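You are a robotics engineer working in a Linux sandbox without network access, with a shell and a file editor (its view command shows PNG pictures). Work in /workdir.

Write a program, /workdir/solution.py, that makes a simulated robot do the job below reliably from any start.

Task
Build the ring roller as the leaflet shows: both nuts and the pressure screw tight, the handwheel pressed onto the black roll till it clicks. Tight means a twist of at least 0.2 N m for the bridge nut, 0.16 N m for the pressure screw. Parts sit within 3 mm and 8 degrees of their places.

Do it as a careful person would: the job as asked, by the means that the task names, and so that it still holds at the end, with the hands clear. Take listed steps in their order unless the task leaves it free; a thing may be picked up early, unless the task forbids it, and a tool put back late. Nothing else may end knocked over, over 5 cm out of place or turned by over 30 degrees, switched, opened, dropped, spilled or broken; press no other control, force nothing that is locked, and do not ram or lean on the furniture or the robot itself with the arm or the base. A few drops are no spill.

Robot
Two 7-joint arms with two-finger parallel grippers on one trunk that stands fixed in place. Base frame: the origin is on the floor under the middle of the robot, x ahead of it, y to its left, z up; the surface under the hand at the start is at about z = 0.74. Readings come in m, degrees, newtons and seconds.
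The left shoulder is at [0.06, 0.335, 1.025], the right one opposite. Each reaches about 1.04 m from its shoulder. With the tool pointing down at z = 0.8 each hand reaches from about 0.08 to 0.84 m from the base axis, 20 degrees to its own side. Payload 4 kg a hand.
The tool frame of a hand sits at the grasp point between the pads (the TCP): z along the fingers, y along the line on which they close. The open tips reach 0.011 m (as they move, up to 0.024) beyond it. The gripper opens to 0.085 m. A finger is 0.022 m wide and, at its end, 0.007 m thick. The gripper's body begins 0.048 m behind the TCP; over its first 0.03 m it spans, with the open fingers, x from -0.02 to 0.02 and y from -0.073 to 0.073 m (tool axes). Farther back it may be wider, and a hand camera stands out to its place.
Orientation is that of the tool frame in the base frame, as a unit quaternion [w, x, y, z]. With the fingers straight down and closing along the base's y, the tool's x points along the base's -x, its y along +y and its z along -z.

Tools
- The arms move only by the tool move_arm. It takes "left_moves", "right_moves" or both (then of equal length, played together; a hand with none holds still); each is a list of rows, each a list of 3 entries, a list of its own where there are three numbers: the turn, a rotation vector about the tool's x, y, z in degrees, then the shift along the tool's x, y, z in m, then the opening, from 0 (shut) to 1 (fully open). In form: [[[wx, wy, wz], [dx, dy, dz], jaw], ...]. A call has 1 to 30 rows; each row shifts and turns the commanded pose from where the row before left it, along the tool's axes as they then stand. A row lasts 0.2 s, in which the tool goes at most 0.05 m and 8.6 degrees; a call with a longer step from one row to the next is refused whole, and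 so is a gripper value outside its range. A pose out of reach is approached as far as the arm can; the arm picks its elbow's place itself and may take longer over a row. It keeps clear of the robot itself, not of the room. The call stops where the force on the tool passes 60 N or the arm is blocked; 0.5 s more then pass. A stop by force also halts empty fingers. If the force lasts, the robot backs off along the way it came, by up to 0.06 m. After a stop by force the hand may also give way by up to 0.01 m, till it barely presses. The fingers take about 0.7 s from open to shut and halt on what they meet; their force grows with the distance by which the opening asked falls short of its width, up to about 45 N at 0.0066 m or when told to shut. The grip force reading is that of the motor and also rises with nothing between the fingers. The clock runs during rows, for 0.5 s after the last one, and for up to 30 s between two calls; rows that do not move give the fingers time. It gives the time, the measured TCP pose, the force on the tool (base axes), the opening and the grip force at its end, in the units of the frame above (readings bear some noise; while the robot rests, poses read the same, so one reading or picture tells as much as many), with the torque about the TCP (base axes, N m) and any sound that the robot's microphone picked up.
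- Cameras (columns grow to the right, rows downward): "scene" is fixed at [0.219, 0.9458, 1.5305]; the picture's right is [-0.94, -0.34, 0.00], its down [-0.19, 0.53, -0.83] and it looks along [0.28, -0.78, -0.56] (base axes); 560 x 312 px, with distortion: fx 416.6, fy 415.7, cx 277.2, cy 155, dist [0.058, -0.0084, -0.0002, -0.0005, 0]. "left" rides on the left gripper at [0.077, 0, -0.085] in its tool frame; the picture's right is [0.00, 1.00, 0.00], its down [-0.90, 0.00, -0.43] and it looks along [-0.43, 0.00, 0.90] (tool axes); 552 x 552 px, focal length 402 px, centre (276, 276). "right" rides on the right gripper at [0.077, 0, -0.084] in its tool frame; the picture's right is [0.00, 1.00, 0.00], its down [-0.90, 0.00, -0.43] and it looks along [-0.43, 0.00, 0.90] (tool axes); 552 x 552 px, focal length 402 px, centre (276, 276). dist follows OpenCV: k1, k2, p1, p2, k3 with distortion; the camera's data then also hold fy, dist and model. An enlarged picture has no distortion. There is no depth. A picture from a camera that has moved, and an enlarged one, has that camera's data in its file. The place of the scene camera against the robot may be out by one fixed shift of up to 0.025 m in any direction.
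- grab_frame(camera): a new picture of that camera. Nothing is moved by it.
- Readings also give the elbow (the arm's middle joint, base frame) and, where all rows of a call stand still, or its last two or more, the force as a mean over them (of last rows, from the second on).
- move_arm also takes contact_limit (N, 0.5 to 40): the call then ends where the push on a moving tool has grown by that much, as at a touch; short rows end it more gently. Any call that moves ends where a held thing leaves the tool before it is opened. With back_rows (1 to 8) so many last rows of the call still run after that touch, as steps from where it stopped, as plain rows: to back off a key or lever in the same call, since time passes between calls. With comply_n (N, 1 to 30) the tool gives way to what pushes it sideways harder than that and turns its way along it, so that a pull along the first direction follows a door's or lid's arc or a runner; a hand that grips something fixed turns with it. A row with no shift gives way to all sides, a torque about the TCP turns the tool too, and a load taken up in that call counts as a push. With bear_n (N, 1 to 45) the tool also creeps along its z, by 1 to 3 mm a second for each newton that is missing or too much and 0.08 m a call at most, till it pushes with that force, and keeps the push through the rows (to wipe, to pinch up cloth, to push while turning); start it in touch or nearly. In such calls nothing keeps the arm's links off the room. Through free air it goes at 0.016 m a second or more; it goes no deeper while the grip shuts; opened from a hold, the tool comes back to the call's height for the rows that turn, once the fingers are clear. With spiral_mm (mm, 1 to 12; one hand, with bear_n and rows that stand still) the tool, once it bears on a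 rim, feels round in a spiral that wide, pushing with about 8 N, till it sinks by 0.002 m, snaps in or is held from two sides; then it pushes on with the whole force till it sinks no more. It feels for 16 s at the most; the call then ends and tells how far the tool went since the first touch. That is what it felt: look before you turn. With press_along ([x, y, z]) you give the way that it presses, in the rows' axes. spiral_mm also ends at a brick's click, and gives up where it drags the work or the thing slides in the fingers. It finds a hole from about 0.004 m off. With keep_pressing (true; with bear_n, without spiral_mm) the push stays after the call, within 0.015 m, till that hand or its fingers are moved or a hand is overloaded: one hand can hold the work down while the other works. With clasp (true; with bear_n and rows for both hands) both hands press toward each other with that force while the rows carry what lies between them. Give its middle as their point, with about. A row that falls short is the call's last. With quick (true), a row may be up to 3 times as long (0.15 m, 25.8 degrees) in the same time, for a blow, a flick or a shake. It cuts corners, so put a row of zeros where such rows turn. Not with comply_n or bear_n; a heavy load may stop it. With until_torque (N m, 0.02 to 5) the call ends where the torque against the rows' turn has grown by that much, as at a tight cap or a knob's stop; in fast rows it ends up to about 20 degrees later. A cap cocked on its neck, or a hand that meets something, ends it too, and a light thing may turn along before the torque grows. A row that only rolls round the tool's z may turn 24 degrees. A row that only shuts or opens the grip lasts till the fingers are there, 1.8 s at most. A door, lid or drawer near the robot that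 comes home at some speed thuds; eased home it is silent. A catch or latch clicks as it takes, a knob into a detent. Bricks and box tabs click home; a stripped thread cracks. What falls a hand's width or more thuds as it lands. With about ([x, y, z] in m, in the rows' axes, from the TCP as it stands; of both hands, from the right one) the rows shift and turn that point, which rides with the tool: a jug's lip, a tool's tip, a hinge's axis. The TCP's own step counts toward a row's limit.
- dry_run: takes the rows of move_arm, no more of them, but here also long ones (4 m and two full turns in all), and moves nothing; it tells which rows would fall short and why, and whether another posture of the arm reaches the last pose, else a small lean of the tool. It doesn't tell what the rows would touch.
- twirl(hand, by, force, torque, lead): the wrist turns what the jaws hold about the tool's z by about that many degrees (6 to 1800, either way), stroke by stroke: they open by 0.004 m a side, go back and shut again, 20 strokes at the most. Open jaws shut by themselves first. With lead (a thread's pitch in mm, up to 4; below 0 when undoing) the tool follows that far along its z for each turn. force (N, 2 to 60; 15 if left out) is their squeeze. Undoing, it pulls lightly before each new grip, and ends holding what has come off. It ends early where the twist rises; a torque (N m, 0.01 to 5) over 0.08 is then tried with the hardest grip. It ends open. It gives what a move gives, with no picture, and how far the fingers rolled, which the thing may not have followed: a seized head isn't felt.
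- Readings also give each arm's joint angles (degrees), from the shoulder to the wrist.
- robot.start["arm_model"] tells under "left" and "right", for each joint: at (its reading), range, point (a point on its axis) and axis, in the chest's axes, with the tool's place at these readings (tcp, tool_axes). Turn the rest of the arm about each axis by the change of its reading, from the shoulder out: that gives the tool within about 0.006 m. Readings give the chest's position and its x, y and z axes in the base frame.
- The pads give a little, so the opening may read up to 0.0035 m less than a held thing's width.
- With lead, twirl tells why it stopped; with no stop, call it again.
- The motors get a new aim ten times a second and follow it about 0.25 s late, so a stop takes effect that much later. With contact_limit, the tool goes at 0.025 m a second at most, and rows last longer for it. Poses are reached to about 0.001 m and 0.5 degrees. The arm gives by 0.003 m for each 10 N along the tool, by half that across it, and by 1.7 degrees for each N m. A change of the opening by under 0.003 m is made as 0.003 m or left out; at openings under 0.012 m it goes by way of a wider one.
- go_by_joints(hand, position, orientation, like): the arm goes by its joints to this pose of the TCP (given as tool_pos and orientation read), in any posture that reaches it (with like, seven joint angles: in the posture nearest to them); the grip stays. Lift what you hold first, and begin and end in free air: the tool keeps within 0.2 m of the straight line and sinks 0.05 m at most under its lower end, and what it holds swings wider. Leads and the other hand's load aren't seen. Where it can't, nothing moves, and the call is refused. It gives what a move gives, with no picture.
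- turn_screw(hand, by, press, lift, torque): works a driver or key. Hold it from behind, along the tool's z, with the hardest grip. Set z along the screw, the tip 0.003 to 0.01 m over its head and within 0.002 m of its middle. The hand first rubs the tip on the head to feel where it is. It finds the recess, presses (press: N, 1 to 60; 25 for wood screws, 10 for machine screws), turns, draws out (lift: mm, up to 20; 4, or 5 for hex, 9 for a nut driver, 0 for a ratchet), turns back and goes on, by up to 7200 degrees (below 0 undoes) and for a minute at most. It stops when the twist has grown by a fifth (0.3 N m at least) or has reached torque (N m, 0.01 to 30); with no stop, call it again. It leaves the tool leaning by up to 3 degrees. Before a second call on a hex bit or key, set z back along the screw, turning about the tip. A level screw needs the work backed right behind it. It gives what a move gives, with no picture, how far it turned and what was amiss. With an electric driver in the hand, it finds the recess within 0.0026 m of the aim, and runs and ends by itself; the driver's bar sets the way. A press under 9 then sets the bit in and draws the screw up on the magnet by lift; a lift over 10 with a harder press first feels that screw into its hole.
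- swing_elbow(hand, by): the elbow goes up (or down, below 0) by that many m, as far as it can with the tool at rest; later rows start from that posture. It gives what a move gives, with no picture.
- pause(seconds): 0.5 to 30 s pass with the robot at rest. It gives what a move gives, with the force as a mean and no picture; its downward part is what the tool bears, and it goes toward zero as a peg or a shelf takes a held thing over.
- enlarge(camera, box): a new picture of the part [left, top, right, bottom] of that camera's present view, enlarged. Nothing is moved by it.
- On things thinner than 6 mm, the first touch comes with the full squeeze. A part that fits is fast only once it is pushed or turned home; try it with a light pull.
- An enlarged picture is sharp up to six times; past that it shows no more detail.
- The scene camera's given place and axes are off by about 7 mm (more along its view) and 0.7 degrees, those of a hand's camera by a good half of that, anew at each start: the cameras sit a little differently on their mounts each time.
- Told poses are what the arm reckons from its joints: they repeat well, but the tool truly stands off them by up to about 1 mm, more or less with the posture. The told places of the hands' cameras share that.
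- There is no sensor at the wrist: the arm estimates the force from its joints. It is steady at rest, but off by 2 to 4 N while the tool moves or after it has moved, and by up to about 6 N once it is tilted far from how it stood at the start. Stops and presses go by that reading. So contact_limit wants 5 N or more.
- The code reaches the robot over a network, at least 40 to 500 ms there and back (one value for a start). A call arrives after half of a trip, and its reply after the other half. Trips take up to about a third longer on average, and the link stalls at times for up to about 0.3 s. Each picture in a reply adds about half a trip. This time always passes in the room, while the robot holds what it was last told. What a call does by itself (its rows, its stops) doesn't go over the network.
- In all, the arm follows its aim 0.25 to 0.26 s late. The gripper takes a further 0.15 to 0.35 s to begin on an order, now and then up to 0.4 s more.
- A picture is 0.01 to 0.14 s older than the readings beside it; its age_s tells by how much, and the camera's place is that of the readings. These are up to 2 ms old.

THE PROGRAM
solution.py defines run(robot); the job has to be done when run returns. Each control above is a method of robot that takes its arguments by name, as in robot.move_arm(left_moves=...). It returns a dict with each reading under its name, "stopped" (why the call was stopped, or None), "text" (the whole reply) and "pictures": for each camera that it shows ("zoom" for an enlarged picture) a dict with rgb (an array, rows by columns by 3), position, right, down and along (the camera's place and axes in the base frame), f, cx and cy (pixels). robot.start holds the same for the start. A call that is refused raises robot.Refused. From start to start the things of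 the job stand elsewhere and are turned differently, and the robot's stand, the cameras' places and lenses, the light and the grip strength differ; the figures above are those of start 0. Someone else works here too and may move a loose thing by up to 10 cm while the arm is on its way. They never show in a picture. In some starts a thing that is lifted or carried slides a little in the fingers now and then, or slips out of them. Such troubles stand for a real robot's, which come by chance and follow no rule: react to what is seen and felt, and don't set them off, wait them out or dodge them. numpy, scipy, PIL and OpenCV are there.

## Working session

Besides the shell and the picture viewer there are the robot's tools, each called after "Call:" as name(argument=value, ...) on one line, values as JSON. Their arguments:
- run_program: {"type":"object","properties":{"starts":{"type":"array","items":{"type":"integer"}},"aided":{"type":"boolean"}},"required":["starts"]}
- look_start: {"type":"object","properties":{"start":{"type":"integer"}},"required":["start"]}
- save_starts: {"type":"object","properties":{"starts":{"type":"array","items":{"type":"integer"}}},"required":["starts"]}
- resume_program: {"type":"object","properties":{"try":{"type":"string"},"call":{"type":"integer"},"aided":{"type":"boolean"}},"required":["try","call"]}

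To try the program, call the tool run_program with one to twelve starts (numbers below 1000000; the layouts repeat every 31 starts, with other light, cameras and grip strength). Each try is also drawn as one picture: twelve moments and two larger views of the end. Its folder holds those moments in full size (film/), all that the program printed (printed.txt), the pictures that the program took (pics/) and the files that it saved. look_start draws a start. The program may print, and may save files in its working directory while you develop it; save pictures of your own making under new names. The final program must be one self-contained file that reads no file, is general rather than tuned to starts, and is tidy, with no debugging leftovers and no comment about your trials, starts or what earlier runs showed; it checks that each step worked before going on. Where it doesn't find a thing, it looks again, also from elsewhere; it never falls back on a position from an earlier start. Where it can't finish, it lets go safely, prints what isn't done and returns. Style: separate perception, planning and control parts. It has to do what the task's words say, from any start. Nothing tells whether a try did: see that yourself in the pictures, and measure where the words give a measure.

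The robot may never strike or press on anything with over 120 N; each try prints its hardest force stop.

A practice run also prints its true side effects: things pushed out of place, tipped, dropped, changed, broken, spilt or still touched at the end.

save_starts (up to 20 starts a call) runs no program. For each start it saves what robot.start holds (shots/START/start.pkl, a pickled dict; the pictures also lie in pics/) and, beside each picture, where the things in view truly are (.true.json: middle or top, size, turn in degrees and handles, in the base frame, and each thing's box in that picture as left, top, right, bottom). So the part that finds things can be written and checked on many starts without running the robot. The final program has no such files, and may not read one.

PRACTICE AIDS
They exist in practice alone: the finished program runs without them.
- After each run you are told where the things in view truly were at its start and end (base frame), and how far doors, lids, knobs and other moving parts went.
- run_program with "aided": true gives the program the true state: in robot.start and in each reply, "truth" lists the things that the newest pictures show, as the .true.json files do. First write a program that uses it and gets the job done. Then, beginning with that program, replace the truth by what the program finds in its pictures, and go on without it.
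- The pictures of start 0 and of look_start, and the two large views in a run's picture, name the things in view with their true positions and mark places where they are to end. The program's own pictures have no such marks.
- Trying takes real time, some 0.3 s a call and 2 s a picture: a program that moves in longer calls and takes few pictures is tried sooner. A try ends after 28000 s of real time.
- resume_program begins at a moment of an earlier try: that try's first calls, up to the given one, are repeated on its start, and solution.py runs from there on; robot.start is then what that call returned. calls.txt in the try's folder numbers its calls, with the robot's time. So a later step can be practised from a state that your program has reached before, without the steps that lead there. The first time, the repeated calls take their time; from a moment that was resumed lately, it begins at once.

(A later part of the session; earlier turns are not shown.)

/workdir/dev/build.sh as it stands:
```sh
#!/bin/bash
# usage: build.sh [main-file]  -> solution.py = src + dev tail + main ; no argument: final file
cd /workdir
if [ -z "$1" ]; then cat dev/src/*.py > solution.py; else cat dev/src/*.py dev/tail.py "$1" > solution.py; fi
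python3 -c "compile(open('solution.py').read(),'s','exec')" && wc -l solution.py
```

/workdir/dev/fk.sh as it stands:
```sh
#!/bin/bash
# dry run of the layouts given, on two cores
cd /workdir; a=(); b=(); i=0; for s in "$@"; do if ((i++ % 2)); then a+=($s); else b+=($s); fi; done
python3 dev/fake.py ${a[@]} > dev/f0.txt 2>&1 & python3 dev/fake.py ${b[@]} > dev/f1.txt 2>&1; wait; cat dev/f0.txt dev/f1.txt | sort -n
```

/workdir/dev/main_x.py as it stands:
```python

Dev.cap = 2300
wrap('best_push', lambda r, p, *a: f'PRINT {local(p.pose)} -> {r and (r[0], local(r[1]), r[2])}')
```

```bash
cd /workdir && sed -n 684,692p solution.py; tail -c 120 dev/src/20_see.py | od -c | tail -4; head -c 30 dev/src/20_see.py | od -c | head -2; tail -c 60 dev/src/10_models.py | od -c | tail -3
```

```text
    scores = np.concatenate(scores)
    return float(scores.sum() / max(len(scores), 25))



def tones(view):
    """For each pixel how much redder than green and greener than blue it is, and how light."""
    logs = np.log(cv2.GaussianBlur(view.rgb.astype(np.float32), (0, 0), 1.0) + 8)
    return (logs[..., 0] - logs[..., 1] - view.tint[0], logs[..., 1] - logs[..., 2] - view.tint[1],
0000120   t   (   s   c   o   r   e   s   .   s   u   m   (   )       /
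0000140       m   a   x   (   l   e   n   (   s   c   o   r   e   s   )
0000160   ,       2   5   )   )  \n  \n
0000170
0000000  \n   #       =   =   =   =   =   =   =   =   =   =   =   =   =
0000020   =   =   =   =   =   =   =   =   =   =   =   =   =   =
0000040   n       a   p   p   l   y   (   s   e   l   f   .   o   r   i
0000060   g   i   n   ,       l   o   c   a   l   )  \n
0000074
```

```bash
cd /workdir && python3 - <<'E'
import glob
fs=sorted(glob.glob('dev/src/*.py'))
for i,f in enumerate(fs):
    s=open(f).read().strip('\n')+'\n'
    open(f,'w').write(('\n\n' if i else '')+s)
E
dev/build.sh dev/main_x.py; time dev/fk.sh 0 6 10 11 20 25 | cut -c1-200; dev/build.sh
```

```text
2437 solution.py
0 OK 456s cpu 26 blR2 blR3 blR3 blR5 roR1 roR1 blL7 blL40> blR14 roR0 yoR1 plR3 nuR1 nuL2 scR21>@10/25s62 scL7@26/50s88 haR11@28:10.9 52N
6 OK 480s cpu 26 blR3 blR5 blL6 blR8 roR2 roR2 blL14 blL10 roR1 yoR1 plR3 nuL7 nuR42> nuL11 scR21>@25/15s90 scL7@26/50s88 haR10@28:10.9 43N
10 OK 447s cpu 15 blL4 blL2 blL4 blL2 roR3 roR1 blL7 blL9 roR1 yoL0 plL3 nuL0 nuL0 scR19>@5/5s32 scL7@35/40s78 haR12@22:11.0 38N
11 OK 491s cpu 22 blL3 blL3 blL5 blL8 roL2 roL1 blL43> blL30> blL5 blL45> blL31> blL6 roL1 yoL29> yoL15 plL2 nuL0 nuL1 scL21>@30/18s90 scL7@26/50s88 haL4@22:9.1 53N
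20 OK 418s cpu 14 blR2 blR3 blR2 blR5 roR1 roR2 blR6 blR19> blR4 roR0 yoR1 plR1 nuR0 nuR5 scR8@18/60s98 haR11@22:8.9 45N
25 OK 435s cpu 15 blR2 blR4 blR2 blR7 roR1 roR1 blR6 blR18> blR3 roR0 yoR0 plR1 nuR0 nuR5 scR21>@25/15s90 scR7@26/50s88 haR13@22:9.5 41N
2325 solution.py
real	1m4.082s
user	1m54.166s
sys	0m4.155s
```

Call:
run_program(starts=[100,101,102,103,104,105,106,107,108,109,110,111])

```text
start 100: the program ran to its end; ended at 1104 s after 292 calls; force stops 0; side effects: none; picture: runs/021_start100/film.png
truly, at the start (base frame, m): bearing block middle [0.567, -0.015, 0.76], turned 159.0 degrees; bearing block middle [0.779, 0.007, 0.76], turned 65.0 degrees; bearing block middle [0.694, 0.1, 0.76], turned -93.0 degrees; bearing block middle [0.519, 0.148, 0.76], turned -150.0 degrees; bearing block middle [0.793, 0.142, 0.76], turned -123.0 degrees; bearing block middle [0.739, 0.093, 0.76], turned -140.0 degrees; idler roll middle [0.701, -0.343, 0.774], turned -95.0 degrees; idler roll middle [0.694, -0.423, 0.774], turned -95.0 degrees; drive roll middle [0.678, -0.502, 0.774], turned -95.0 degrees; pressure yoke middle [0.496, -0.152, 0.764], turned -176.0 degrees; bridge plate middle [0.599, 0.125, 0.758], turned -95.0 degrees; bridge nut middle [0.613, 0.282, 0.761], turned 71.0 degrees; bridge nut middle [0.669, 0.201, 0.761], turned -33.0 degrees; pressure screw middle [0.612, -0.569, 0.758], turned -168.0 degrees; handwheel middle [0.538, -0.505, 0.779], turned -95.0 degrees; screw stand middle [0.547, -0.329, 0.763], turned -95.0 degrees
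truly, at the end (base frame, m): bearing block middle [0.694, -0.102, 0.786], turned -95.0 degrees; bearing block middle [0.625, -0.185, 0.786], turned -95.0 degrees; bearing block middle [0.686, -0.19, 0.786], turned 85.0 degrees; bearing block middle [0.63, -0.141, 0.812], turned -95.0 degrees; bearing block middle [0.634, -0.097, 0.786], turned 85.0 degrees; idler roll middle [0.663, -0.1, 0.791], turned -95.0 degrees; drive roll middle [0.652, -0.143, 0.817], turned -95.0 degrees; pressure yoke middle [0.66, -0.143, 0.836], turned 85.0 degrees; bridge plate middle [0.66, -0.143, 0.862], turned -95.0 degrees; bridge nut middle [0.628, -0.16, 0.873], turned -50.0 degrees; bridge nut middle [0.691, -0.126, 0.873], turned 26.0 degrees; pressure screw middle [0.66, -0.143, 0.88], turned -172.0 degrees; handwheel middle [0.602, -0.138, 0.817], turned -95.0 degrees; screw stand middle [0.547, -0.329, 0.763], turned -95.0 degrees
The ring roller is built.

start 101: the program ran to its end; ended at 1208 s after 360 calls; force stops 0; side effects: none; picture: runs/021_start101/film.png
truly, at the start (base frame, m): bearing block middle [0.421, 0.057, 0.76], turned -81.0 degrees; bearing block middle [0.418, -0.033, 0.76], turned 50.0 degrees; bearing block middle [0.363, 0.223, 0.76], turned 153.0 degrees; bearing block middle [0.475, 0.16, 0.76], turned -89.0 degrees; bearing block middle [0.57, 0.144, 0.76], turned 1.0 degrees; bearing block middle [0.408, 0.15, 0.76], turned -159.0 degrees; idler roll middle [0.597, -0.316, 0.774], turned -88.0 degrees; idler roll middle [0.6, -0.396, 0.774], turned -88.0 degrees; drive roll middle [0.595, -0.476, 0.774], turned -88.0 degrees; pressure yoke middle [0.629, -0.124, 0.764], turned 163.0 degrees; bridge plate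 middle [0.324, 0.139, 0.756], turned 177.0 degrees; bridge nut middle [0.55, 0.232, 0.761], turned 152.0 degrees; bridge nut middle [0.414, 0.277, 0.761], turned -176.0 degrees; pressure screw middle [0.406, -0.501, 0.766], turned 0.0 degrees; handwheel middle [0.457, -0.497, 0.779], turned -88.0 degrees; roller frame middle [0.528, -0.123, 0.813], turned -88.0 degrees
truly, at the end (base frame, m): bearing block middle [0.557, -0.078, 0.786], turned -88.0 degrees; bearing block middle [0.498, -0.125, 0.812], turned 92.0 degrees; bearing block middle [0.496, -0.081, 0.786], turned -87.0 degrees; bearing block middle [0.5, -0.169, 0.786], turned -87.0 degrees; idler roll middle [0.531, -0.168, 0.791], turned -87.0 degrees; idler roll middle [0.526, -0.079, 0.791], turned -87.0 degrees; drive roll middle [0.521, -0.123, 0.817], turned -87.0 degrees; pressure yoke middle [0.529, -0.123, 0.836], turned 93.0 degrees; bridge plate middle [0.529, -0.123, 0.862], turned 92.0 degrees; bridge nut middle [0.558, -0.102, 0.873], turned -53.0 degrees; bridge nut middle [0.5, -0.144, 0.873], turned 29.0 degrees; pressure screw middle [0.529, -0.123, 0.88], turned 134.0 degrees; handwheel middle [0.471, -0.126, 0.817], turned -87.0 degrees; screw stand middle [0.442, -0.322, 0.763], turned -88.0 degrees; green work t-shirt middle [0.662, 0.451, 0.784], its own corners (two of the hem, then the upper outer ends) [[0.755, 0.463, 0.743], [0.653, 0.432, 0.742], [0.737, 0.583, 0.752], [0.733, 0.394, 0.741]], the middle of its top edge [0.55, 0.478, 0.745], 12% lying open
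back nut: the bridge nut slipped out of the fingers
back nut: the bridge nut slipped out of the fingers
front nut: the fingers did not shut on the bridge nut as planned
front nut: the fingers did not shut on the bridge nut as planned
front nut: the fingers did not shut on the bridge nut as planned
The ring roller is built.

start 102: the program ran to its end; ended at 1378 s after 349 calls; force stops 0; side effects: none; picture: runs/021_start102/film.png
truly, at the start (base frame, m): bearing block middle [0.486, -0.129, 0.756], turned 1.0 degrees; bearing block middle [0.547, -0.143, 0.76], turned 32.0 degrees; bearing block middle [0.795, 0.118, 0.76], turned 88.0 degrees; bearing block middle [0.513, 0.166, 0.76], turned 94.0 degrees; bearing block middle [0.747, 0.082, 0.76], turned -127.0 degrees; bearing block middle [0.676, 0.086, 0.76], turned 164.0 degrees; idler roll middle [0.744, -0.379, 0.774], turned -89.0 degrees; idler roll middle [0.746, -0.458, 0.774], turned -89.0 degrees; drive roll middle [0.738, -0.539, 0.774], turned -89.0 degrees; pressure yoke middle [0.469, 0.005, 0.755], turned 16.0 degrees; bridge plate middle [0.592, 0.077, 0.758], turned -89.0 degrees; bridge nut middle [0.693, 0.151, 0.761], turned -13.0 degrees; bridge nut middle [0.761, 0.187, 0.761], turned -94.0 degrees; pressure screw middle [0.646, -0.599, 0.762], turned 160.0 degrees; handwheel middle [0.599, -0.556, 0.779], turned -89.0 degrees; screw stand middle [0.59, -0.381, 0.763], turned -89.0 degrees
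truly, at the end (base frame, m): bearing block middle [0.651, -0.141, 0.786], turned 91.0 degrees; bearing block middle [0.712, -0.183, 0.812], turned -89.0 degrees; idler roll middle [0.682, -0.14, 0.791], turned -89.0 degrees; drive roll middle [0.674, -0.184, 0.817], turned -89.0 degrees; pressure yoke middle [0.681, -0.184, 0.836], turned -89.0 degrees; bridge plate middle [0.682, -0.184, 0.862], turned -89.0 degrees; bridge nut middle [0.711, -0.164, 0.873], turned -75.0 degrees; bridge nut middle [0.652, -0.204, 0.873], turned -171.0 degrees; pressure screw middle [0.682, -0.184, 0.88], turned 94.0 degrees; handwheel middle [0.623, -0.185, 0.817], turned -89.0 degrees
back right block: the bearing block slipped out of the fingers
back right block: no bearing block is in sight and in reach
back middle block: the fingers did not shut on the bearing block as planned
drive roll: the drive roll lies differently
The ring roller is built.

start 103: the program ran to its end; ended at 1259 s after 308 calls; force stops 0; side effects: none; picture: runs/021_start103/film.png
truly, at the start (base frame, m): bearing block middle [0.659, 0.21, 0.76], turned -82.0 degrees; bearing block middle [0.435, 0.19, 0.76], turned -120.0 degrees; bearing block middle [0.677, 0.301, 0.76], turned 7.0 degrees; bearing block middle [0.426, 0.383, 0.76], turned -65.0 degrees; bearing block middle [0.612, 0.319, 0.76], turned -85.0 degrees; bearing block middle [0.738, 0.327, 0.76], turned 144.0 degrees; idler roll middle [0.715, -0.12, 0.774], turned -83.0 degrees; idler roll middle [0.725, -0.2, 0.774], turned -83.0 degrees; drive roll middle [0.725, -0.28, 0.774], turned -83.0 degrees; pressure yoke middle [0.457, -0.038, 0.76], turned -67.0 degrees; bridge plate middle [0.468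, 0.314, 0.758], turned 96.0 degrees; bridge nut middle [0.452, 0.488, 0.751], turned 150.0 degrees; bridge nut middle [0.536, 0.37, 0.761], turned -140.0 degrees; pressure screw middle [0.604, -0.171, 0.762], turned 16.0 degrees; handwheel middle [0.589, -0.312, 0.779], turned -83.0 degrees; screw stand middle [0.561, -0.138, 0.763], turned -83.0 degrees
truly, at the end (base frame, m): bearing block middle [0.668, 0.027, 0.786], turned -83.0 degrees; bearing block middle [0.664, 0.071, 0.812], turned -83.0 degrees; bearing block middle [0.599, 0.108, 0.786], turned 96.0 degrees; bearing block middle [0.604, 0.064, 0.812], turned 97.0 degrees; bearing block middle [0.659, 0.114, 0.786], turned 96.0 degrees; bearing block middle [0.608, 0.02, 0.786], turned 97.0 degrees; idler roll middle [0.638, 0.024, 0.791], turned -83.0 degrees; idler roll middle [0.628, 0.111, 0.791], turned -84.0 degrees; drive roll middle [0.626, 0.066, 0.817], turned -83.0 degrees; pressure yoke middle [0.633, 0.067, 0.836], turned -83.0 degrees; bridge plate middle [0.633, 0.067, 0.862], turned 97.0 degrees; bridge nut middle [0.606, 0.044, 0.873], turned -71.0 degrees; bridge nut middle [0.661, 0.09, 0.873], turned 155.0 degrees; pressure screw middle [0.633, 0.067, 0.88], turned -176.0 degrees; handwheel middle [0.576, 0.06, 0.817], turned -83.0 degrees; screw stand middle [0.561, -0.137, 0.763], turned -83.0 degrees
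front middle block: the bearing block lies differently
pressure screw: the pressure screw lies differently
handwheel: the left arm has no clear way
The ring roller is built.

start 104: the program ran to its end; ended at 1301 s after 366 calls; force stops 0; side effects: none; picture: runs/021_start104/film.png
truly, at the start (base frame, m): bearing block middle [0.34, 0.429, 0.76], turned -71.0 degrees; bearing block middle [0.551, 0.668, 0.749], turned -38.0 degrees; bearing block middle [0.247, 0.531, 0.76], turned 63.0 degrees; bearing block middle [0.402, 0.618, 0.76], turned -74.0 degrees; bearing block middle [0.46, 0.728, 0.76], turned 60.0 degrees; bearing block middle [0.122, 0.616, 0.749], turned 146.0 degrees; idler roll middle [0.711, 0.325, 0.774], turned -51.0 degrees; idler roll middle [0.762, 0.263, 0.774], turned -51.0 degrees; drive roll middle [0.806, 0.196, 0.774], turned -51.0 degrees; pressure yoke middle [0.37, 0.304, 0.755], turned -150.0 degrees; bridge plate middle [0.309, 0.586, 0.758], turned -51.0 degrees; bridge nut middle [0.351, 0.783, 0.761], turned 170.0 degrees; bridge nut middle [0.2, 0.64, 0.761], turned -108.0 degrees; pressure screw middle [0.791, 0.098, 0.758], turned -61.0 degrees; handwheel middle [0.709, 0.095, 0.779], turned -51.0 degrees; roller frame middle [0.541, 0.438, 0.813], turned -51.0 degrees
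truly, at the end (base frame, m): bearing block middle [0.546, 0.384, 0.786], turned 129.0 degrees; bearing block middle [0.49, 0.453, 0.786], turned 129.0 degrees; idler roll middle [0.513, 0.472, 0.791], turned -51.0 degrees; idler roll middle [0.569, 0.403, 0.791], turned -51.0 degrees; drive roll middle [0.534, 0.433, 0.817], turned -50.0 degrees; pressure yoke middle [0.541, 0.438, 0.836], turned 129.0 degrees; bridge plate middle [0.541, 0.437, 0.862], turned -51.0 degrees; bridge nut middle [0.551, 0.472, 0.873], turned 113.0 degrees; bridge nut middle [0.53, 0.403, 0.873], turned 72.0 degrees; pressure screw middle [0.541, 0.437, 0.88], turned -121.0 degrees; handwheel middle [0.496, 0.401, 0.817], turned -50.0 degrees
back left block: the bearing block slipped out of the fingers
back middle block: the bearing block lies differently
back nut: the fingers did not shut on the bridge nut as planned
The ring roller is built.

start 105: the program ran to its end; ended at 1264 s after 326 calls; force stops 0; side effects: none; picture: runs/021_start105/film.png
truly, at the start (base frame, m): bearing block middle [0.603, 0.228, 0.76], turned 83.0 degrees; bearing block middle [0.734, 0.036, 0.76], turned 172.0 degrees; bearing block middle [0.645, 0.247, 0.76], turned -74.0 degrees; bearing block middle [0.391, 0.334, 0.749], turned 75.0 degrees; bearing block middle [0.414, 0.402, 0.76], turned 162.0 degrees; bearing block middle [0.726, 0.304, 0.76], turned -171.0 degrees; idler roll middle [0.679, -0.182, 0.774], turned -88.0 degrees; idler roll middle [0.682, -0.262, 0.774], turned -88.0 degrees; drive roll middle [0.677, -0.342, 0.774], turned -88.0 degrees; pressure yoke middle [0.433, -0.103, 0.764], turned 14.0 degrees; bridge plate middle [0.515,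 0.269, 0.758], turned -88.0 degrees; bridge nut middle [0.506, 0.376, 0.761], turned 79.0 degrees; bridge nut middle [0.671, 0.324, 0.761], turned -24.0 degrees; pressure screw middle [0.54, -0.289, 0.762], turned -24.0 degrees; handwheel middle [0.539, -0.364, 0.779], turned -88.0 degrees; screw stand middle [0.524, -0.188, 0.763], turned -88.0 degrees
truly, at the end (base frame, m): bearing block middle [0.58, 0.053, 0.786], turned 92.0 degrees; bearing block middle [0.582, 0.01, 0.812], turned -88.0 degrees; bearing block middle [0.583, -0.035, 0.786], turned 93.0 degrees; bearing block middle [0.64, 0.056, 0.786], turned -88.0 degrees; idler roll middle [0.61, 0.054, 0.791], turned -88.0 degrees; drive roll middle [0.603, 0.011, 0.817], turned -88.0 degrees; pressure yoke middle [0.612, 0.011, 0.836], turned 92.0 degrees; bridge plate middle [0.61, 0.01, 0.862], turned -88.0 degrees; bridge nut middle [0.582, -0.01, 0.873], turned 13.0 degrees; bridge nut middle [0.64, 0.032, 0.873], turned -58.0 degrees; pressure screw middle [0.61, 0.01, 0.88], turned -74.0 degrees; handwheel middle [0.553, 0.009, 0.817], turned -88.0 degrees; screw stand middle [0.524, -0.188, 0.763], turned -88.0 degrees
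front nut: the bridge nut slipped out of the fingers
pressure screw: the left arm has no clear way
The ring roller is built.

start 106: the program ran to its end; ended at 1086 s after 291 calls; force stops 0; side effects: none; picture: runs/021_start106/film.png
truly, at the start (base frame, m): bearing block middle [0.496, -0.035, 0.76], turned 168.0 degrees; bearing block middle [0.432, -0.196, 0.76], turned -37.0 degrees; bearing block middle [0.737, 0.198, 0.76], turned -65.0 degrees; bearing block middle [0.436, 0.137, 0.76], turned 172.0 degrees; bearing block middle [0.544, 0.162, 0.76], turned 28.0 degrees; bearing block middle [0.496, 0.136, 0.76], turned -137.0 degrees; idler roll middle [0.661, -0.285, 0.774], turned -90.0 degrees; idler roll middle [0.66, -0.365, 0.774], turned -90.0 degrees; drive roll middle [0.651, -0.445, 0.774], turned -90.0 degrees; pressure yoke middle [0.624, 0.065, 0.764], turned 170.0 degrees; bridge plate middle [0.409, 0.261, 0.756], turned 165.0 degrees; bridge nut middle [0.689, 0.248, 0.761], turned -15.0 degrees; bridge nut middle [0.592, 0.318, 0.761], turned -30.0 degrees; handwheel middle [0.512, -0.459, 0.779], turned -90.0 degrees; screw stand middle [0.506, -0.283, 0.763], turned -90.0 degrees; roller frame middle [0.602, -0.089, 0.813], turned -90.0 degrees
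truly, at the end (base frame, m): bearing block middle [0.572, -0.044, 0.786], turned -90.0 degrees; bearing block middle [0.632, -0.133, 0.786], turned 90.0 degrees; bearing block middle [0.572, -0.133, 0.786], turned -90.0 degrees; bearing block middle [0.633, -0.045, 0.786], turned -90.0 degrees; idler roll middle [0.602, -0.134, 0.791], turned -90.0 degrees; idler roll middle [0.603, -0.044, 0.791], turned -90.0 degrees; drive roll middle [0.594, -0.089, 0.817], turned -90.0 degrees; pressure yoke middle [0.603, -0.089, 0.836], turned 89.0 degrees; bridge plate middle [0.603, -0.088, 0.862], turned 90.0 degrees; bridge nut middle [0.632, -0.069, 0.873], turned -20.0 degrees; bridge nut middle [0.572, -0.109, 0.873], turned -168.0 degrees; handwheel middle [0.544, -0.088, 0.817], turned -90.0 degrees; screw stand middle [0.506, -0.283, 0.763], turned -90.0 degrees
The ring roller is built.

start 107: the program ran to its end; ended at 1175 s after 327 calls; force stops 0; side effects: none; picture: runs/021_start107/film.png
truly, at the start (base frame, m): bearing block middle [0.462, 0.334, 0.76], turned -176.0 degrees; bearing block middle [0.561, 0.245, 0.76], turned 165.0 degrees; bearing block middle [0.532, 0.63, 0.76], turned -74.0 degrees; bearing block middle [0.474, 0.568, 0.76], turned 36.0 degrees; bearing block middle [0.44, 0.612, 0.76], turned -135.0 degrees; bearing block middle [0.397, 0.523, 0.76], turned 91.0 degrees; idler roll middle [0.771, 0.25, 0.774], turned -49.0 degrees; idler roll middle [0.824, 0.19, 0.774], turned -49.0 degrees; drive roll middle [0.87, 0.124, 0.774], turned -49.0 degrees; pressure yoke middle [0.673, 0.446, 0.764], turned -125.0 degrees; bridge plate middle [0.299, 0.486, 0.758], turned 102.0 degrees; bridge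 nut middle [0.222, 0.587, 0.761], turned 50.0 degrees; bridge nut middle [0.364, 0.635, 0.761], turned -6.0 degrees; pressure screw middle [0.944, 0.295, 0.752], turned -151.0 degrees; handwheel middle [0.776, 0.021, 0.779], turned -49.0 degrees; roller frame middle [0.596, 0.357, 0.813], turned -49.0 degrees
truly, at the end (base frame, m): bearing block middle [0.575, 0.337, 0.812], turned 131.0 degrees; bearing block middle [0.591, 0.41, 0.786], turned -49.0 degrees; bearing block middle [0.546, 0.371, 0.786], turned 131.0 degrees; bearing block middle [0.603, 0.304, 0.786], turned 132.0 degrees; idler roll middle [0.568, 0.391, 0.791], turned -49.0 degrees; idler roll middle [0.626, 0.323, 0.791], turned -49.0 degrees; drive roll middle [0.591, 0.351, 0.817], turned -49.0 degrees; pressure yoke middle [0.597, 0.357, 0.836], turned -49.0 degrees; bridge plate middle [0.596, 0.357, 0.862], turned 131.0 degrees; bridge nut middle [0.606, 0.392, 0.873], turned -177.0 degrees; bridge nut middle [0.588, 0.323, 0.873], turned -36.0 degrees; pressure screw middle [0.596, 0.357, 0.88], turned -82.0 degrees; handwheel middle [0.554, 0.318, 0.817], turned -49.0 degrees; green work t-shirt middle [0.34, 0.888, 0.784], its own corners (two of the hem, then the upper outer ends) [[0.405, 0.955, 0.743], [0.344, 0.867, 0.742], [0.315, 1.037, 0.752], [0.431, 0.888, 0.741]], the middle of its top edge [0.236, 0.839, 0.745], 12% lying open
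back nut: the bridge nut slipped out of the fingers
The ring roller is built.

start 108: the program ran to its end; ended at 1181 s after 320 calls; force stops 0; side effects: none; picture: runs/021_start108/film.png
truly, at the start (base frame, m): bearing block middle [0.773, 0.044, 0.76], turned -13.0 degrees; bearing block middle [0.746, -0.069, 0.76], turned -52.0 degrees; bearing block middle [0.761, 0.147, 0.76], turned -76.0 degrees; bearing block middle [0.609, 0.21, 0.76], turned 99.0 degrees; bearing block middle [0.592, 0.135, 0.76], turned 167.0 degrees; bearing block middle [0.56, 0.205, 0.76], turned 91.0 degrees; idler roll middle [0.691, -0.289, 0.774], turned -94.0 degrees; idler roll middle [0.686, -0.369, 0.774], turned -94.0 degrees; drive roll middle [0.672, -0.448, 0.774], turned -94.0 degrees; pressure yoke middle [0.511, -0.14, 0.764], turned 25.0 degrees; bridge plate middle [0.487, 0.17, 0.758], turned 170.0 degrees; bridge nut middle [0.669, 0.331, 0.761], turned -26.0 degrees; bridge nut middle [0.737, 0.265, 0.761], turned 32.0 degrees; pressure screw middle [0.808, -0.428, 0.752], turned 136.0 degrees; handwheel middle [0.533, -0.455, 0.779], turned -94.0 degrees; screw stand middle [0.536, -0.279, 0.763], turned -94.0 degrees
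truly, at the end (base frame, m): bearing block middle [0.611, -0.132, 0.786], turned 86.0 degrees; bearing block middle [0.613, -0.088, 0.812], turned 86.0 degrees; bearing block middle [0.674, -0.092, 0.812], turned -94.0 degrees; bearing block middle [0.617, -0.045, 0.786], turned -94.0 degrees; bearing block middle [0.676, -0.048, 0.786], turned -94.0 degrees; idler roll middle [0.641, -0.135, 0.791], turned -94.0 degrees; idler roll middle [0.646, -0.046, 0.791], turned -94.0 degrees; drive roll middle [0.636, -0.09, 0.817], turned -93.0 degrees; pressure yoke middle [0.644, -0.09, 0.836], turned 87.0 degrees; bridge plate middle [0.644, -0.09, 0.862], turned 87.0 degrees; bridge nut middle [0.675, -0.072, 0.873], turned 17.0 degrees; bridge nut middle [0.612, -0.108, 0.873], turned 40.0 degrees; pressure screw middle [0.644, -0.09, 0.88], turned 30.0 degrees; handwheel middle [0.586, -0.087, 0.817], turned -94.0 degrees; screw stand middle [0.537, -0.279, 0.763], turned -94.0 degrees
back nut: the bridge nut slipped out of the fingers
pressure screw: the pressure screw slipped out of the fingers
The ring roller is built.

start 109: the program ran to its end; ended at 1205 s after 316 calls; force stops 0; side effects: none; picture: runs/021_start109/film.png
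truly, at the start (base frame, m): bearing block middle [0.627, 0.031, 0.76], turned -9.0 degrees; bearing block middle [0.469, -0.036, 0.758], turned 153.0 degrees; bearing block middle [0.622, 0.156, 0.76], turned -127.0 degrees; bearing block middle [0.574, 0.138, 0.76], turned 39.0 degrees; bearing block middle [0.713, 0.172, 0.76], turned 83.0 degrees; bearing block middle [0.645, 0.209, 0.76], turned -7.0 degrees; idler roll middle [0.738, -0.277, 0.774], turned -86.0 degrees; idler roll middle [0.743, -0.357, 0.774], turned -86.0 degrees; drive roll middle [0.74, -0.438, 0.774], turned -86.0 degrees; pressure yoke middle [0.761, 0.124, 0.764], turned -177.0 degrees; bridge plate middle [0.462, 0.157, 0.758], turned 92.0 degrees; bridge nut middle [0.593, 0.322, 0.761], turned -21.0 degrees; bridge nut middle [0.511, 0.307, 0.761], turned 145.0 degrees; pressure screw middle [0.792, -0.525, 0.757], turned -50.0 degrees; handwheel middle [0.602, -0.462, 0.779], turned -86.0 degrees; screw stand middle [0.583, -0.287, 0.763], turned -86.0 degrees
truly, at the end (base frame, m): bearing block middle [0.632, -0.044, 0.786], turned 94.0 degrees; bearing block middle [0.638, -0.132, 0.786], turned 94.0 degrees; bearing block middle [0.699, -0.128, 0.786], turned -86.0 degrees; bearing block middle [0.692, -0.04, 0.786], turned 94.0 degrees; bearing block middle [0.696, -0.084, 0.812], turned 94.0 degrees; bearing block middle [0.636, -0.088, 0.812], turned 94.0 degrees; idler roll middle [0.662, -0.043, 0.791], turned -86.0 degrees; drive roll middle [0.657, -0.086, 0.817], turned -86.0 degrees; bridge plate middle [0.665, -0.086, 0.862], turned 94.0 degrees; bridge nut middle [0.694, -0.064, 0.873], turned -23.0 degrees; bridge nut middle [0.637, -0.108, 0.873], turned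 165.0 degrees; pressure screw middle [0.665, -0.086, 0.88], turned 121.0 degrees; handwheel middle [0.607, -0.09, 0.817], turned -86.0 degrees; screw stand middle [0.583, -0.287, 0.763], turned -86.0 degrees
front right block: the bearing block slipped out of the fingers
pressure screw: the pressure screw is not seen where it was
The ring roller is built.

start 110: the program ran to its end; ended at 1315 s after 351 calls; force stops 0; side effects: none; picture: runs/021_start110/film.png
truly, at the start (base frame, m): bearing block middle [0.666, 0.136, 0.76], turned 125.0 degrees; bearing block middle [0.466, 0.155, 0.749], turned -112.0 degrees; bearing block middle [0.501, 0.203, 0.76], turned -133.0 degrees; bearing block middle [0.67, 0.232, 0.76], turned -52.0 degrees; bearing block middle [0.802, 0.225, 0.76], turned 157.0 degrees; bearing block middle [0.699, 0.279, 0.76], turned -88.0 degrees; idler roll middle [0.746, -0.205, 0.774], turned -88.0 degrees; idler roll middle [0.749, -0.285, 0.774], turned -88.0 degrees; drive roll middle [0.742, -0.365, 0.774], turned -88.0 degrees; pressure yoke middle [0.491, 0.046, 0.76], turned 58.0 degrees; bridge plate middle [0.586, 0.248, 0.758], turned -88.0 degrees; bridge nut middle [0.84, 0.329, 0.751], turned -50.0 degrees; bridge nut middle [0.752, 0.345, 0.761], turned 19.0 degrees; pressure screw middle [0.673, -0.458, 0.756], turned 23.0 degrees; handwheel middle [0.604, -0.385, 0.779], turned -88.0 degrees; screw stand middle [0.591, -0.209, 0.763], turned -88.0 degrees
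truly, at the end (base frame, m): bearing block middle [0.651, -0.011, 0.812], turned 92.0 degrees; bearing block middle [0.713, -0.054, 0.786], turned -88.0 degrees; bearing block middle [0.65, 0.032, 0.786], turned 92.0 degrees; bearing block middle [0.71, 0.034, 0.786], turned 92.0 degrees; bearing block middle [0.653, -0.056, 0.786], turned -88.0 degrees; idler roll middle [0.683, -0.055, 0.791], turned -88.0 degrees; idler roll middle [0.681, 0.033, 0.791], turned -88.0 degrees; drive roll middle [0.673, -0.01, 0.817], turned -88.0 degrees; pressure yoke middle [0.682, -0.011, 0.836], turned -88.0 degrees; bridge plate middle [0.681, -0.012, 0.862], turned -88.0 degrees; bridge nut middle [0.652, -0.032, 0.873], turned -85.0 degrees; bridge nut middle [0.711, 0.01, 0.873], turned -57.0 degrees; pressure screw middle [0.681, -0.012, 0.88], turned 46.0 degrees; handwheel middle [0.623, -0.012, 0.817], turned 92.0 degrees; screw stand middle [0.592, -0.209, 0.763], turned -88.0 degrees
left idler: the idler roll has slid too far in the fingers
handwheel: the handwheel does not click
handwheel: the handwheel is not seen where it was
The ring roller is built.

start 111: the program ran to its end; ended at 1130 s after 306 calls; force stops 0; side effects: none; picture: runs/021_start111/film.png
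truly, at the start (base frame, m): bearing block middle [0.601, -0.113, 0.76], turned -167.0 degrees; bearing block middle [0.666, 0.11, 0.76], turned 112.0 degrees; bearing block middle [0.763, 0.238, 0.76], turned -13.0 degrees; bearing block middle [0.696, 0.205, 0.76], turned 10.0 degrees; bearing block middle [0.852, 0.214, 0.754], turned 49.0 degrees; bearing block middle [0.554, 0.334, 0.76], turned -172.0 degrees; idler roll middle [0.766, -0.233, 0.774], turned -89.0 degrees; idler roll middle [0.767, -0.313, 0.774], turned -89.0 degrees; drive roll middle [0.759, -0.394, 0.774], turned -89.0 degrees; pressure yoke middle [0.507, 0.099, 0.76], turned -110.0 degrees; bridge plate middle [0.561, 0.212, 0.758], turned 79.0 degrees; bridge nut middle [0.705, 0.319, 0.761], turned -113.0 degrees; bridge nut middle [0.689, 0.385, 0.761], turned -165.0 degrees; pressure screw middle [0.569, -0.358, 0.762], turned 2.0 degrees; handwheel middle [0.621, -0.411, 0.779], turned -89.0 degrees; screw stand middle [0.611, -0.235, 0.763], turned -89.0 degrees
truly, at the end (base frame, m): bearing block middle [0.735, -0.082, 0.786], turned 91.0 degrees; bearing block middle [0.733, 0.006, 0.786], turned 91.0 degrees; bearing block middle [0.674, -0.083, 0.786], turned 91.0 degrees; bearing block middle [0.674, -0.039, 0.812], turned -89.0 degrees; bearing block middle [0.673, 0.005, 0.786], turned -89.0 degrees; idler roll middle [0.705, -0.082, 0.791], turned -89.0 degrees; idler roll middle [0.703, 0.006, 0.791], turned -89.0 degrees; drive roll middle [0.696, -0.039, 0.817], turned -90.0 degrees; pressure yoke middle [0.705, -0.039, 0.836], turned -89.0 degrees; bridge plate middle [0.705, -0.039, 0.862], turned 91.0 degrees; bridge nut middle [0.734, -0.018, 0.873],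 turned -74.0 degrees; bridge nut middle [0.674, -0.059, 0.873], turned 164.0 degrees; pressure screw middle [0.705, -0.039, 0.88], turned 131.0 degrees; handwheel middle [0.646, -0.04, 0.817], turned -90.0 degrees; screw stand middle [0.611, -0.235, 0.763], turned -89.0 degrees
pressure screw: the left arm has no clear way
The ring roller is built.
```

View /workdir/runs/021_start110/film.png

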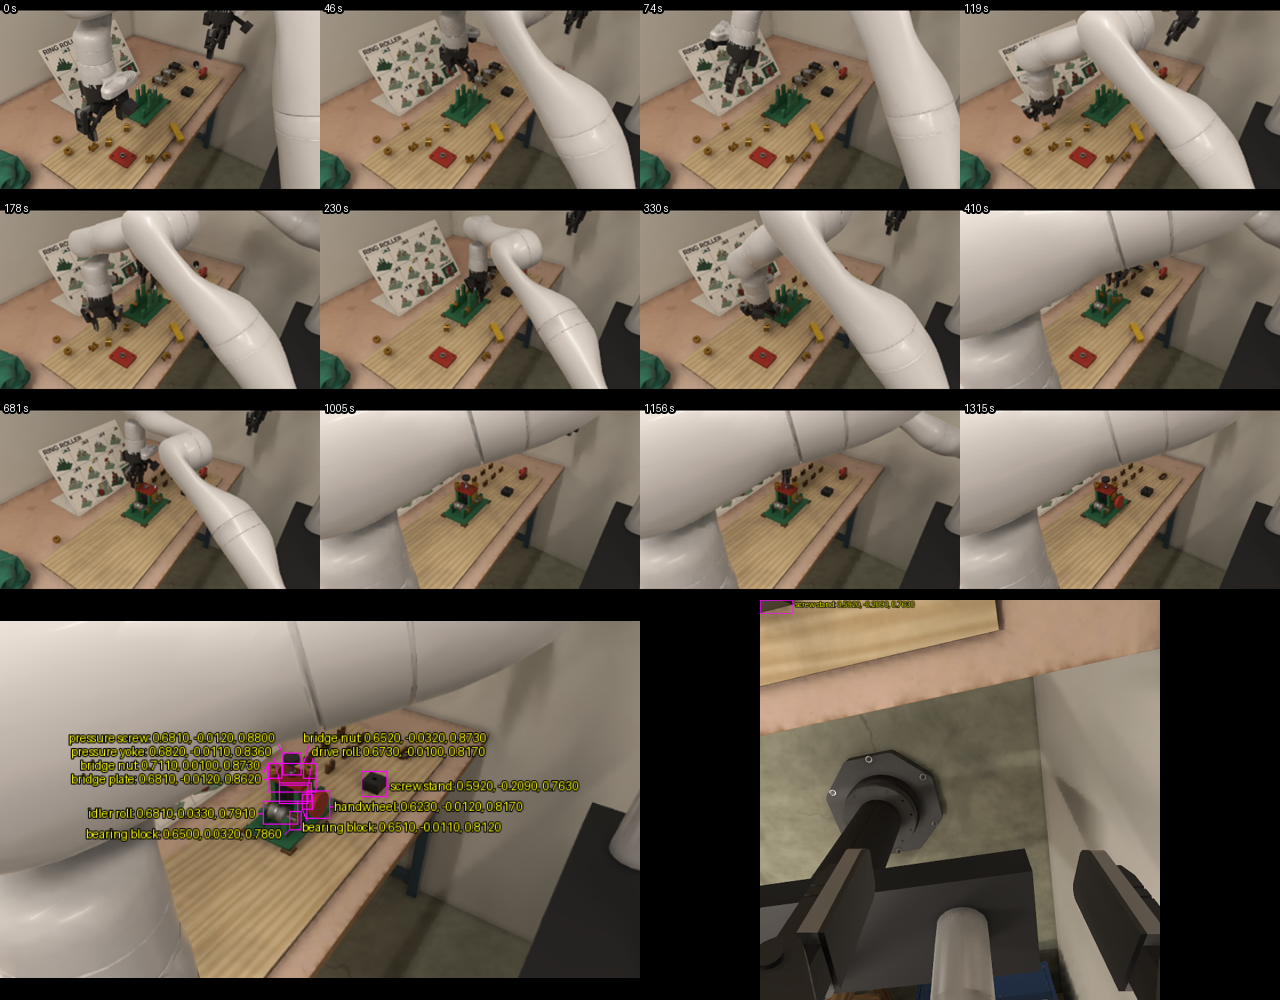

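```bash
cd /workdir && ls runs/021_start110 runs/021_start110/film; ls runs/021_start110/pics | tail -30; tail -70 runs/021_start110/calls.txt | cut -c1-260; cat runs/021_start110/printed.txt
```

```text
runs/021_start110:
calls.txt
film
film.png
pics
printed.txt
solution.py

runs/021_start110/film:
00_0s.png
01_46s.png
02_74s.png
03_119s.png
04_178s.png
05_230s.png
06_330s.png
07_410s.png
08_681s.png
09_1005s.png
10_1156s.png
11_1315s.png
345_zoom.json
345_zoom.png
351_zoom.json
351_zoom.png
356_zoom.json
356_zoom.png
358_zoom.json
358_zoom.png
364_zoom.json
364_zoom.png
375_zoom.json
375_zoom.png
376_zoom.json
376_zoom.png
378_zoom.json
378_zoom.png
380_zoom.json
380_zoom.png
382_zoom.json
382_zoom.png
384_left.json
384_left.png
385_zoom.json
385_zoom.png
388_zoom.json
388_zoom.png
394_zoom.json
394_zoom.png
402_zoom.json
402_zoom.png
282 986.5 s move_arm
283 987.7 s move_arm
284 992.0 s move_arm
285 992.3 s enlarge
286 994.1 s move_arm
287 996.9 s move_arm
288 998.7 s move_arm
289 1004.7 s move_arm
290 1008.5 s move_arm
291 1008.8 s enlarge
292 1010.5 s move_arm
293 1012.5 s move_arm
294 1078.8 s twirl
295 1079.8 s move_arm
296 1080.1 s enlarge
297 1087.4 s move_arm
298 1089.6 s move_arm
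299 1155.6 s twirl
300 1157.3 s move_arm
301 1157.7 s enlarge
302 1165.7 s move_arm
303 1167.9 s move_arm
304 1198.8 s twirl
305 1199.8 s move_arm
306 1200.1 s enlarge
307 1204.1 s move_arm
308 1204.3 s enlarge
309 1208.6 s move_arm
310 1211.1 s move_arm
311 1212.3 s move_arm
312 1218.8 s move_arm
313 1219.0 s enlarge
314 1220.8 s move_arm
315 1224.0 s move_arm
316 1226.7 s move_arm
317 1229.5 s move_arm
318 1233.0 s move_arm
319 1237.4 s move_arm
320 1239.6 s move_arm
321 1241.6 s move_arm
322 1248.0 s move_arm
323 1252.9 s move_arm
324 1253.2 s enlarge
325 1253.8 s enlarge
326 1256.1 s move_arm
327 1256.4 s enlarge
328 1260.3 s move_arm
329 1260.5 s enlarge
330 1265.4 s move_arm
331 1265.7 s enlarge
332 1268.8 s move_arm
333 1269.1 s grab_frame
334 1269.6 s enlarge
335 1275.1 s move_arm
336 1278.7 s move_arm
337 1278.9 s enlarge
338 1282.7 s move_arm
339 1284.6 s move_arm
340 1285.7 s move_arm
341 1289.1 s move_arm
342 1289.4 s enlarge
343 1291.2 s move_arm
344 1294.4 s move_arm
345 1296.7 s move_arm
346 1299.7 s move_arm
347 1303.5 s move_arm
348 1307.9 s move_arm
349 1309.7 s move_arm
350 1309.9 s enlarge
351 1315.1 s move_arm
left idler: the idler roll has slid too far in the fingers
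handwheel: the handwheel does not click
handwheel: the handwheel is not seen where it was
The ring roller is built.
```

```bash
cd /workdir && python3 - <<'E'
from PIL import Image, ImageDraw
import glob
n=[358,364,375,376,378,380,382,384,385,388,394,402]
W=400
im=Image.new('RGB',(W*4,W*3))
for i,k in enumerate(n):
    f=glob.glob(f'runs/021_start110/pics/{k}_*.png')[0]
    p=Image.open(f).convert('RGB').resize((W,W)); ImageDraw.Draw(p).text((4,4),str(k),fill='cyan')
    im.paste(p,(i%4*W,i//4*W))
im.save('dev/m2.png')
E
```

```text
(no output)
```

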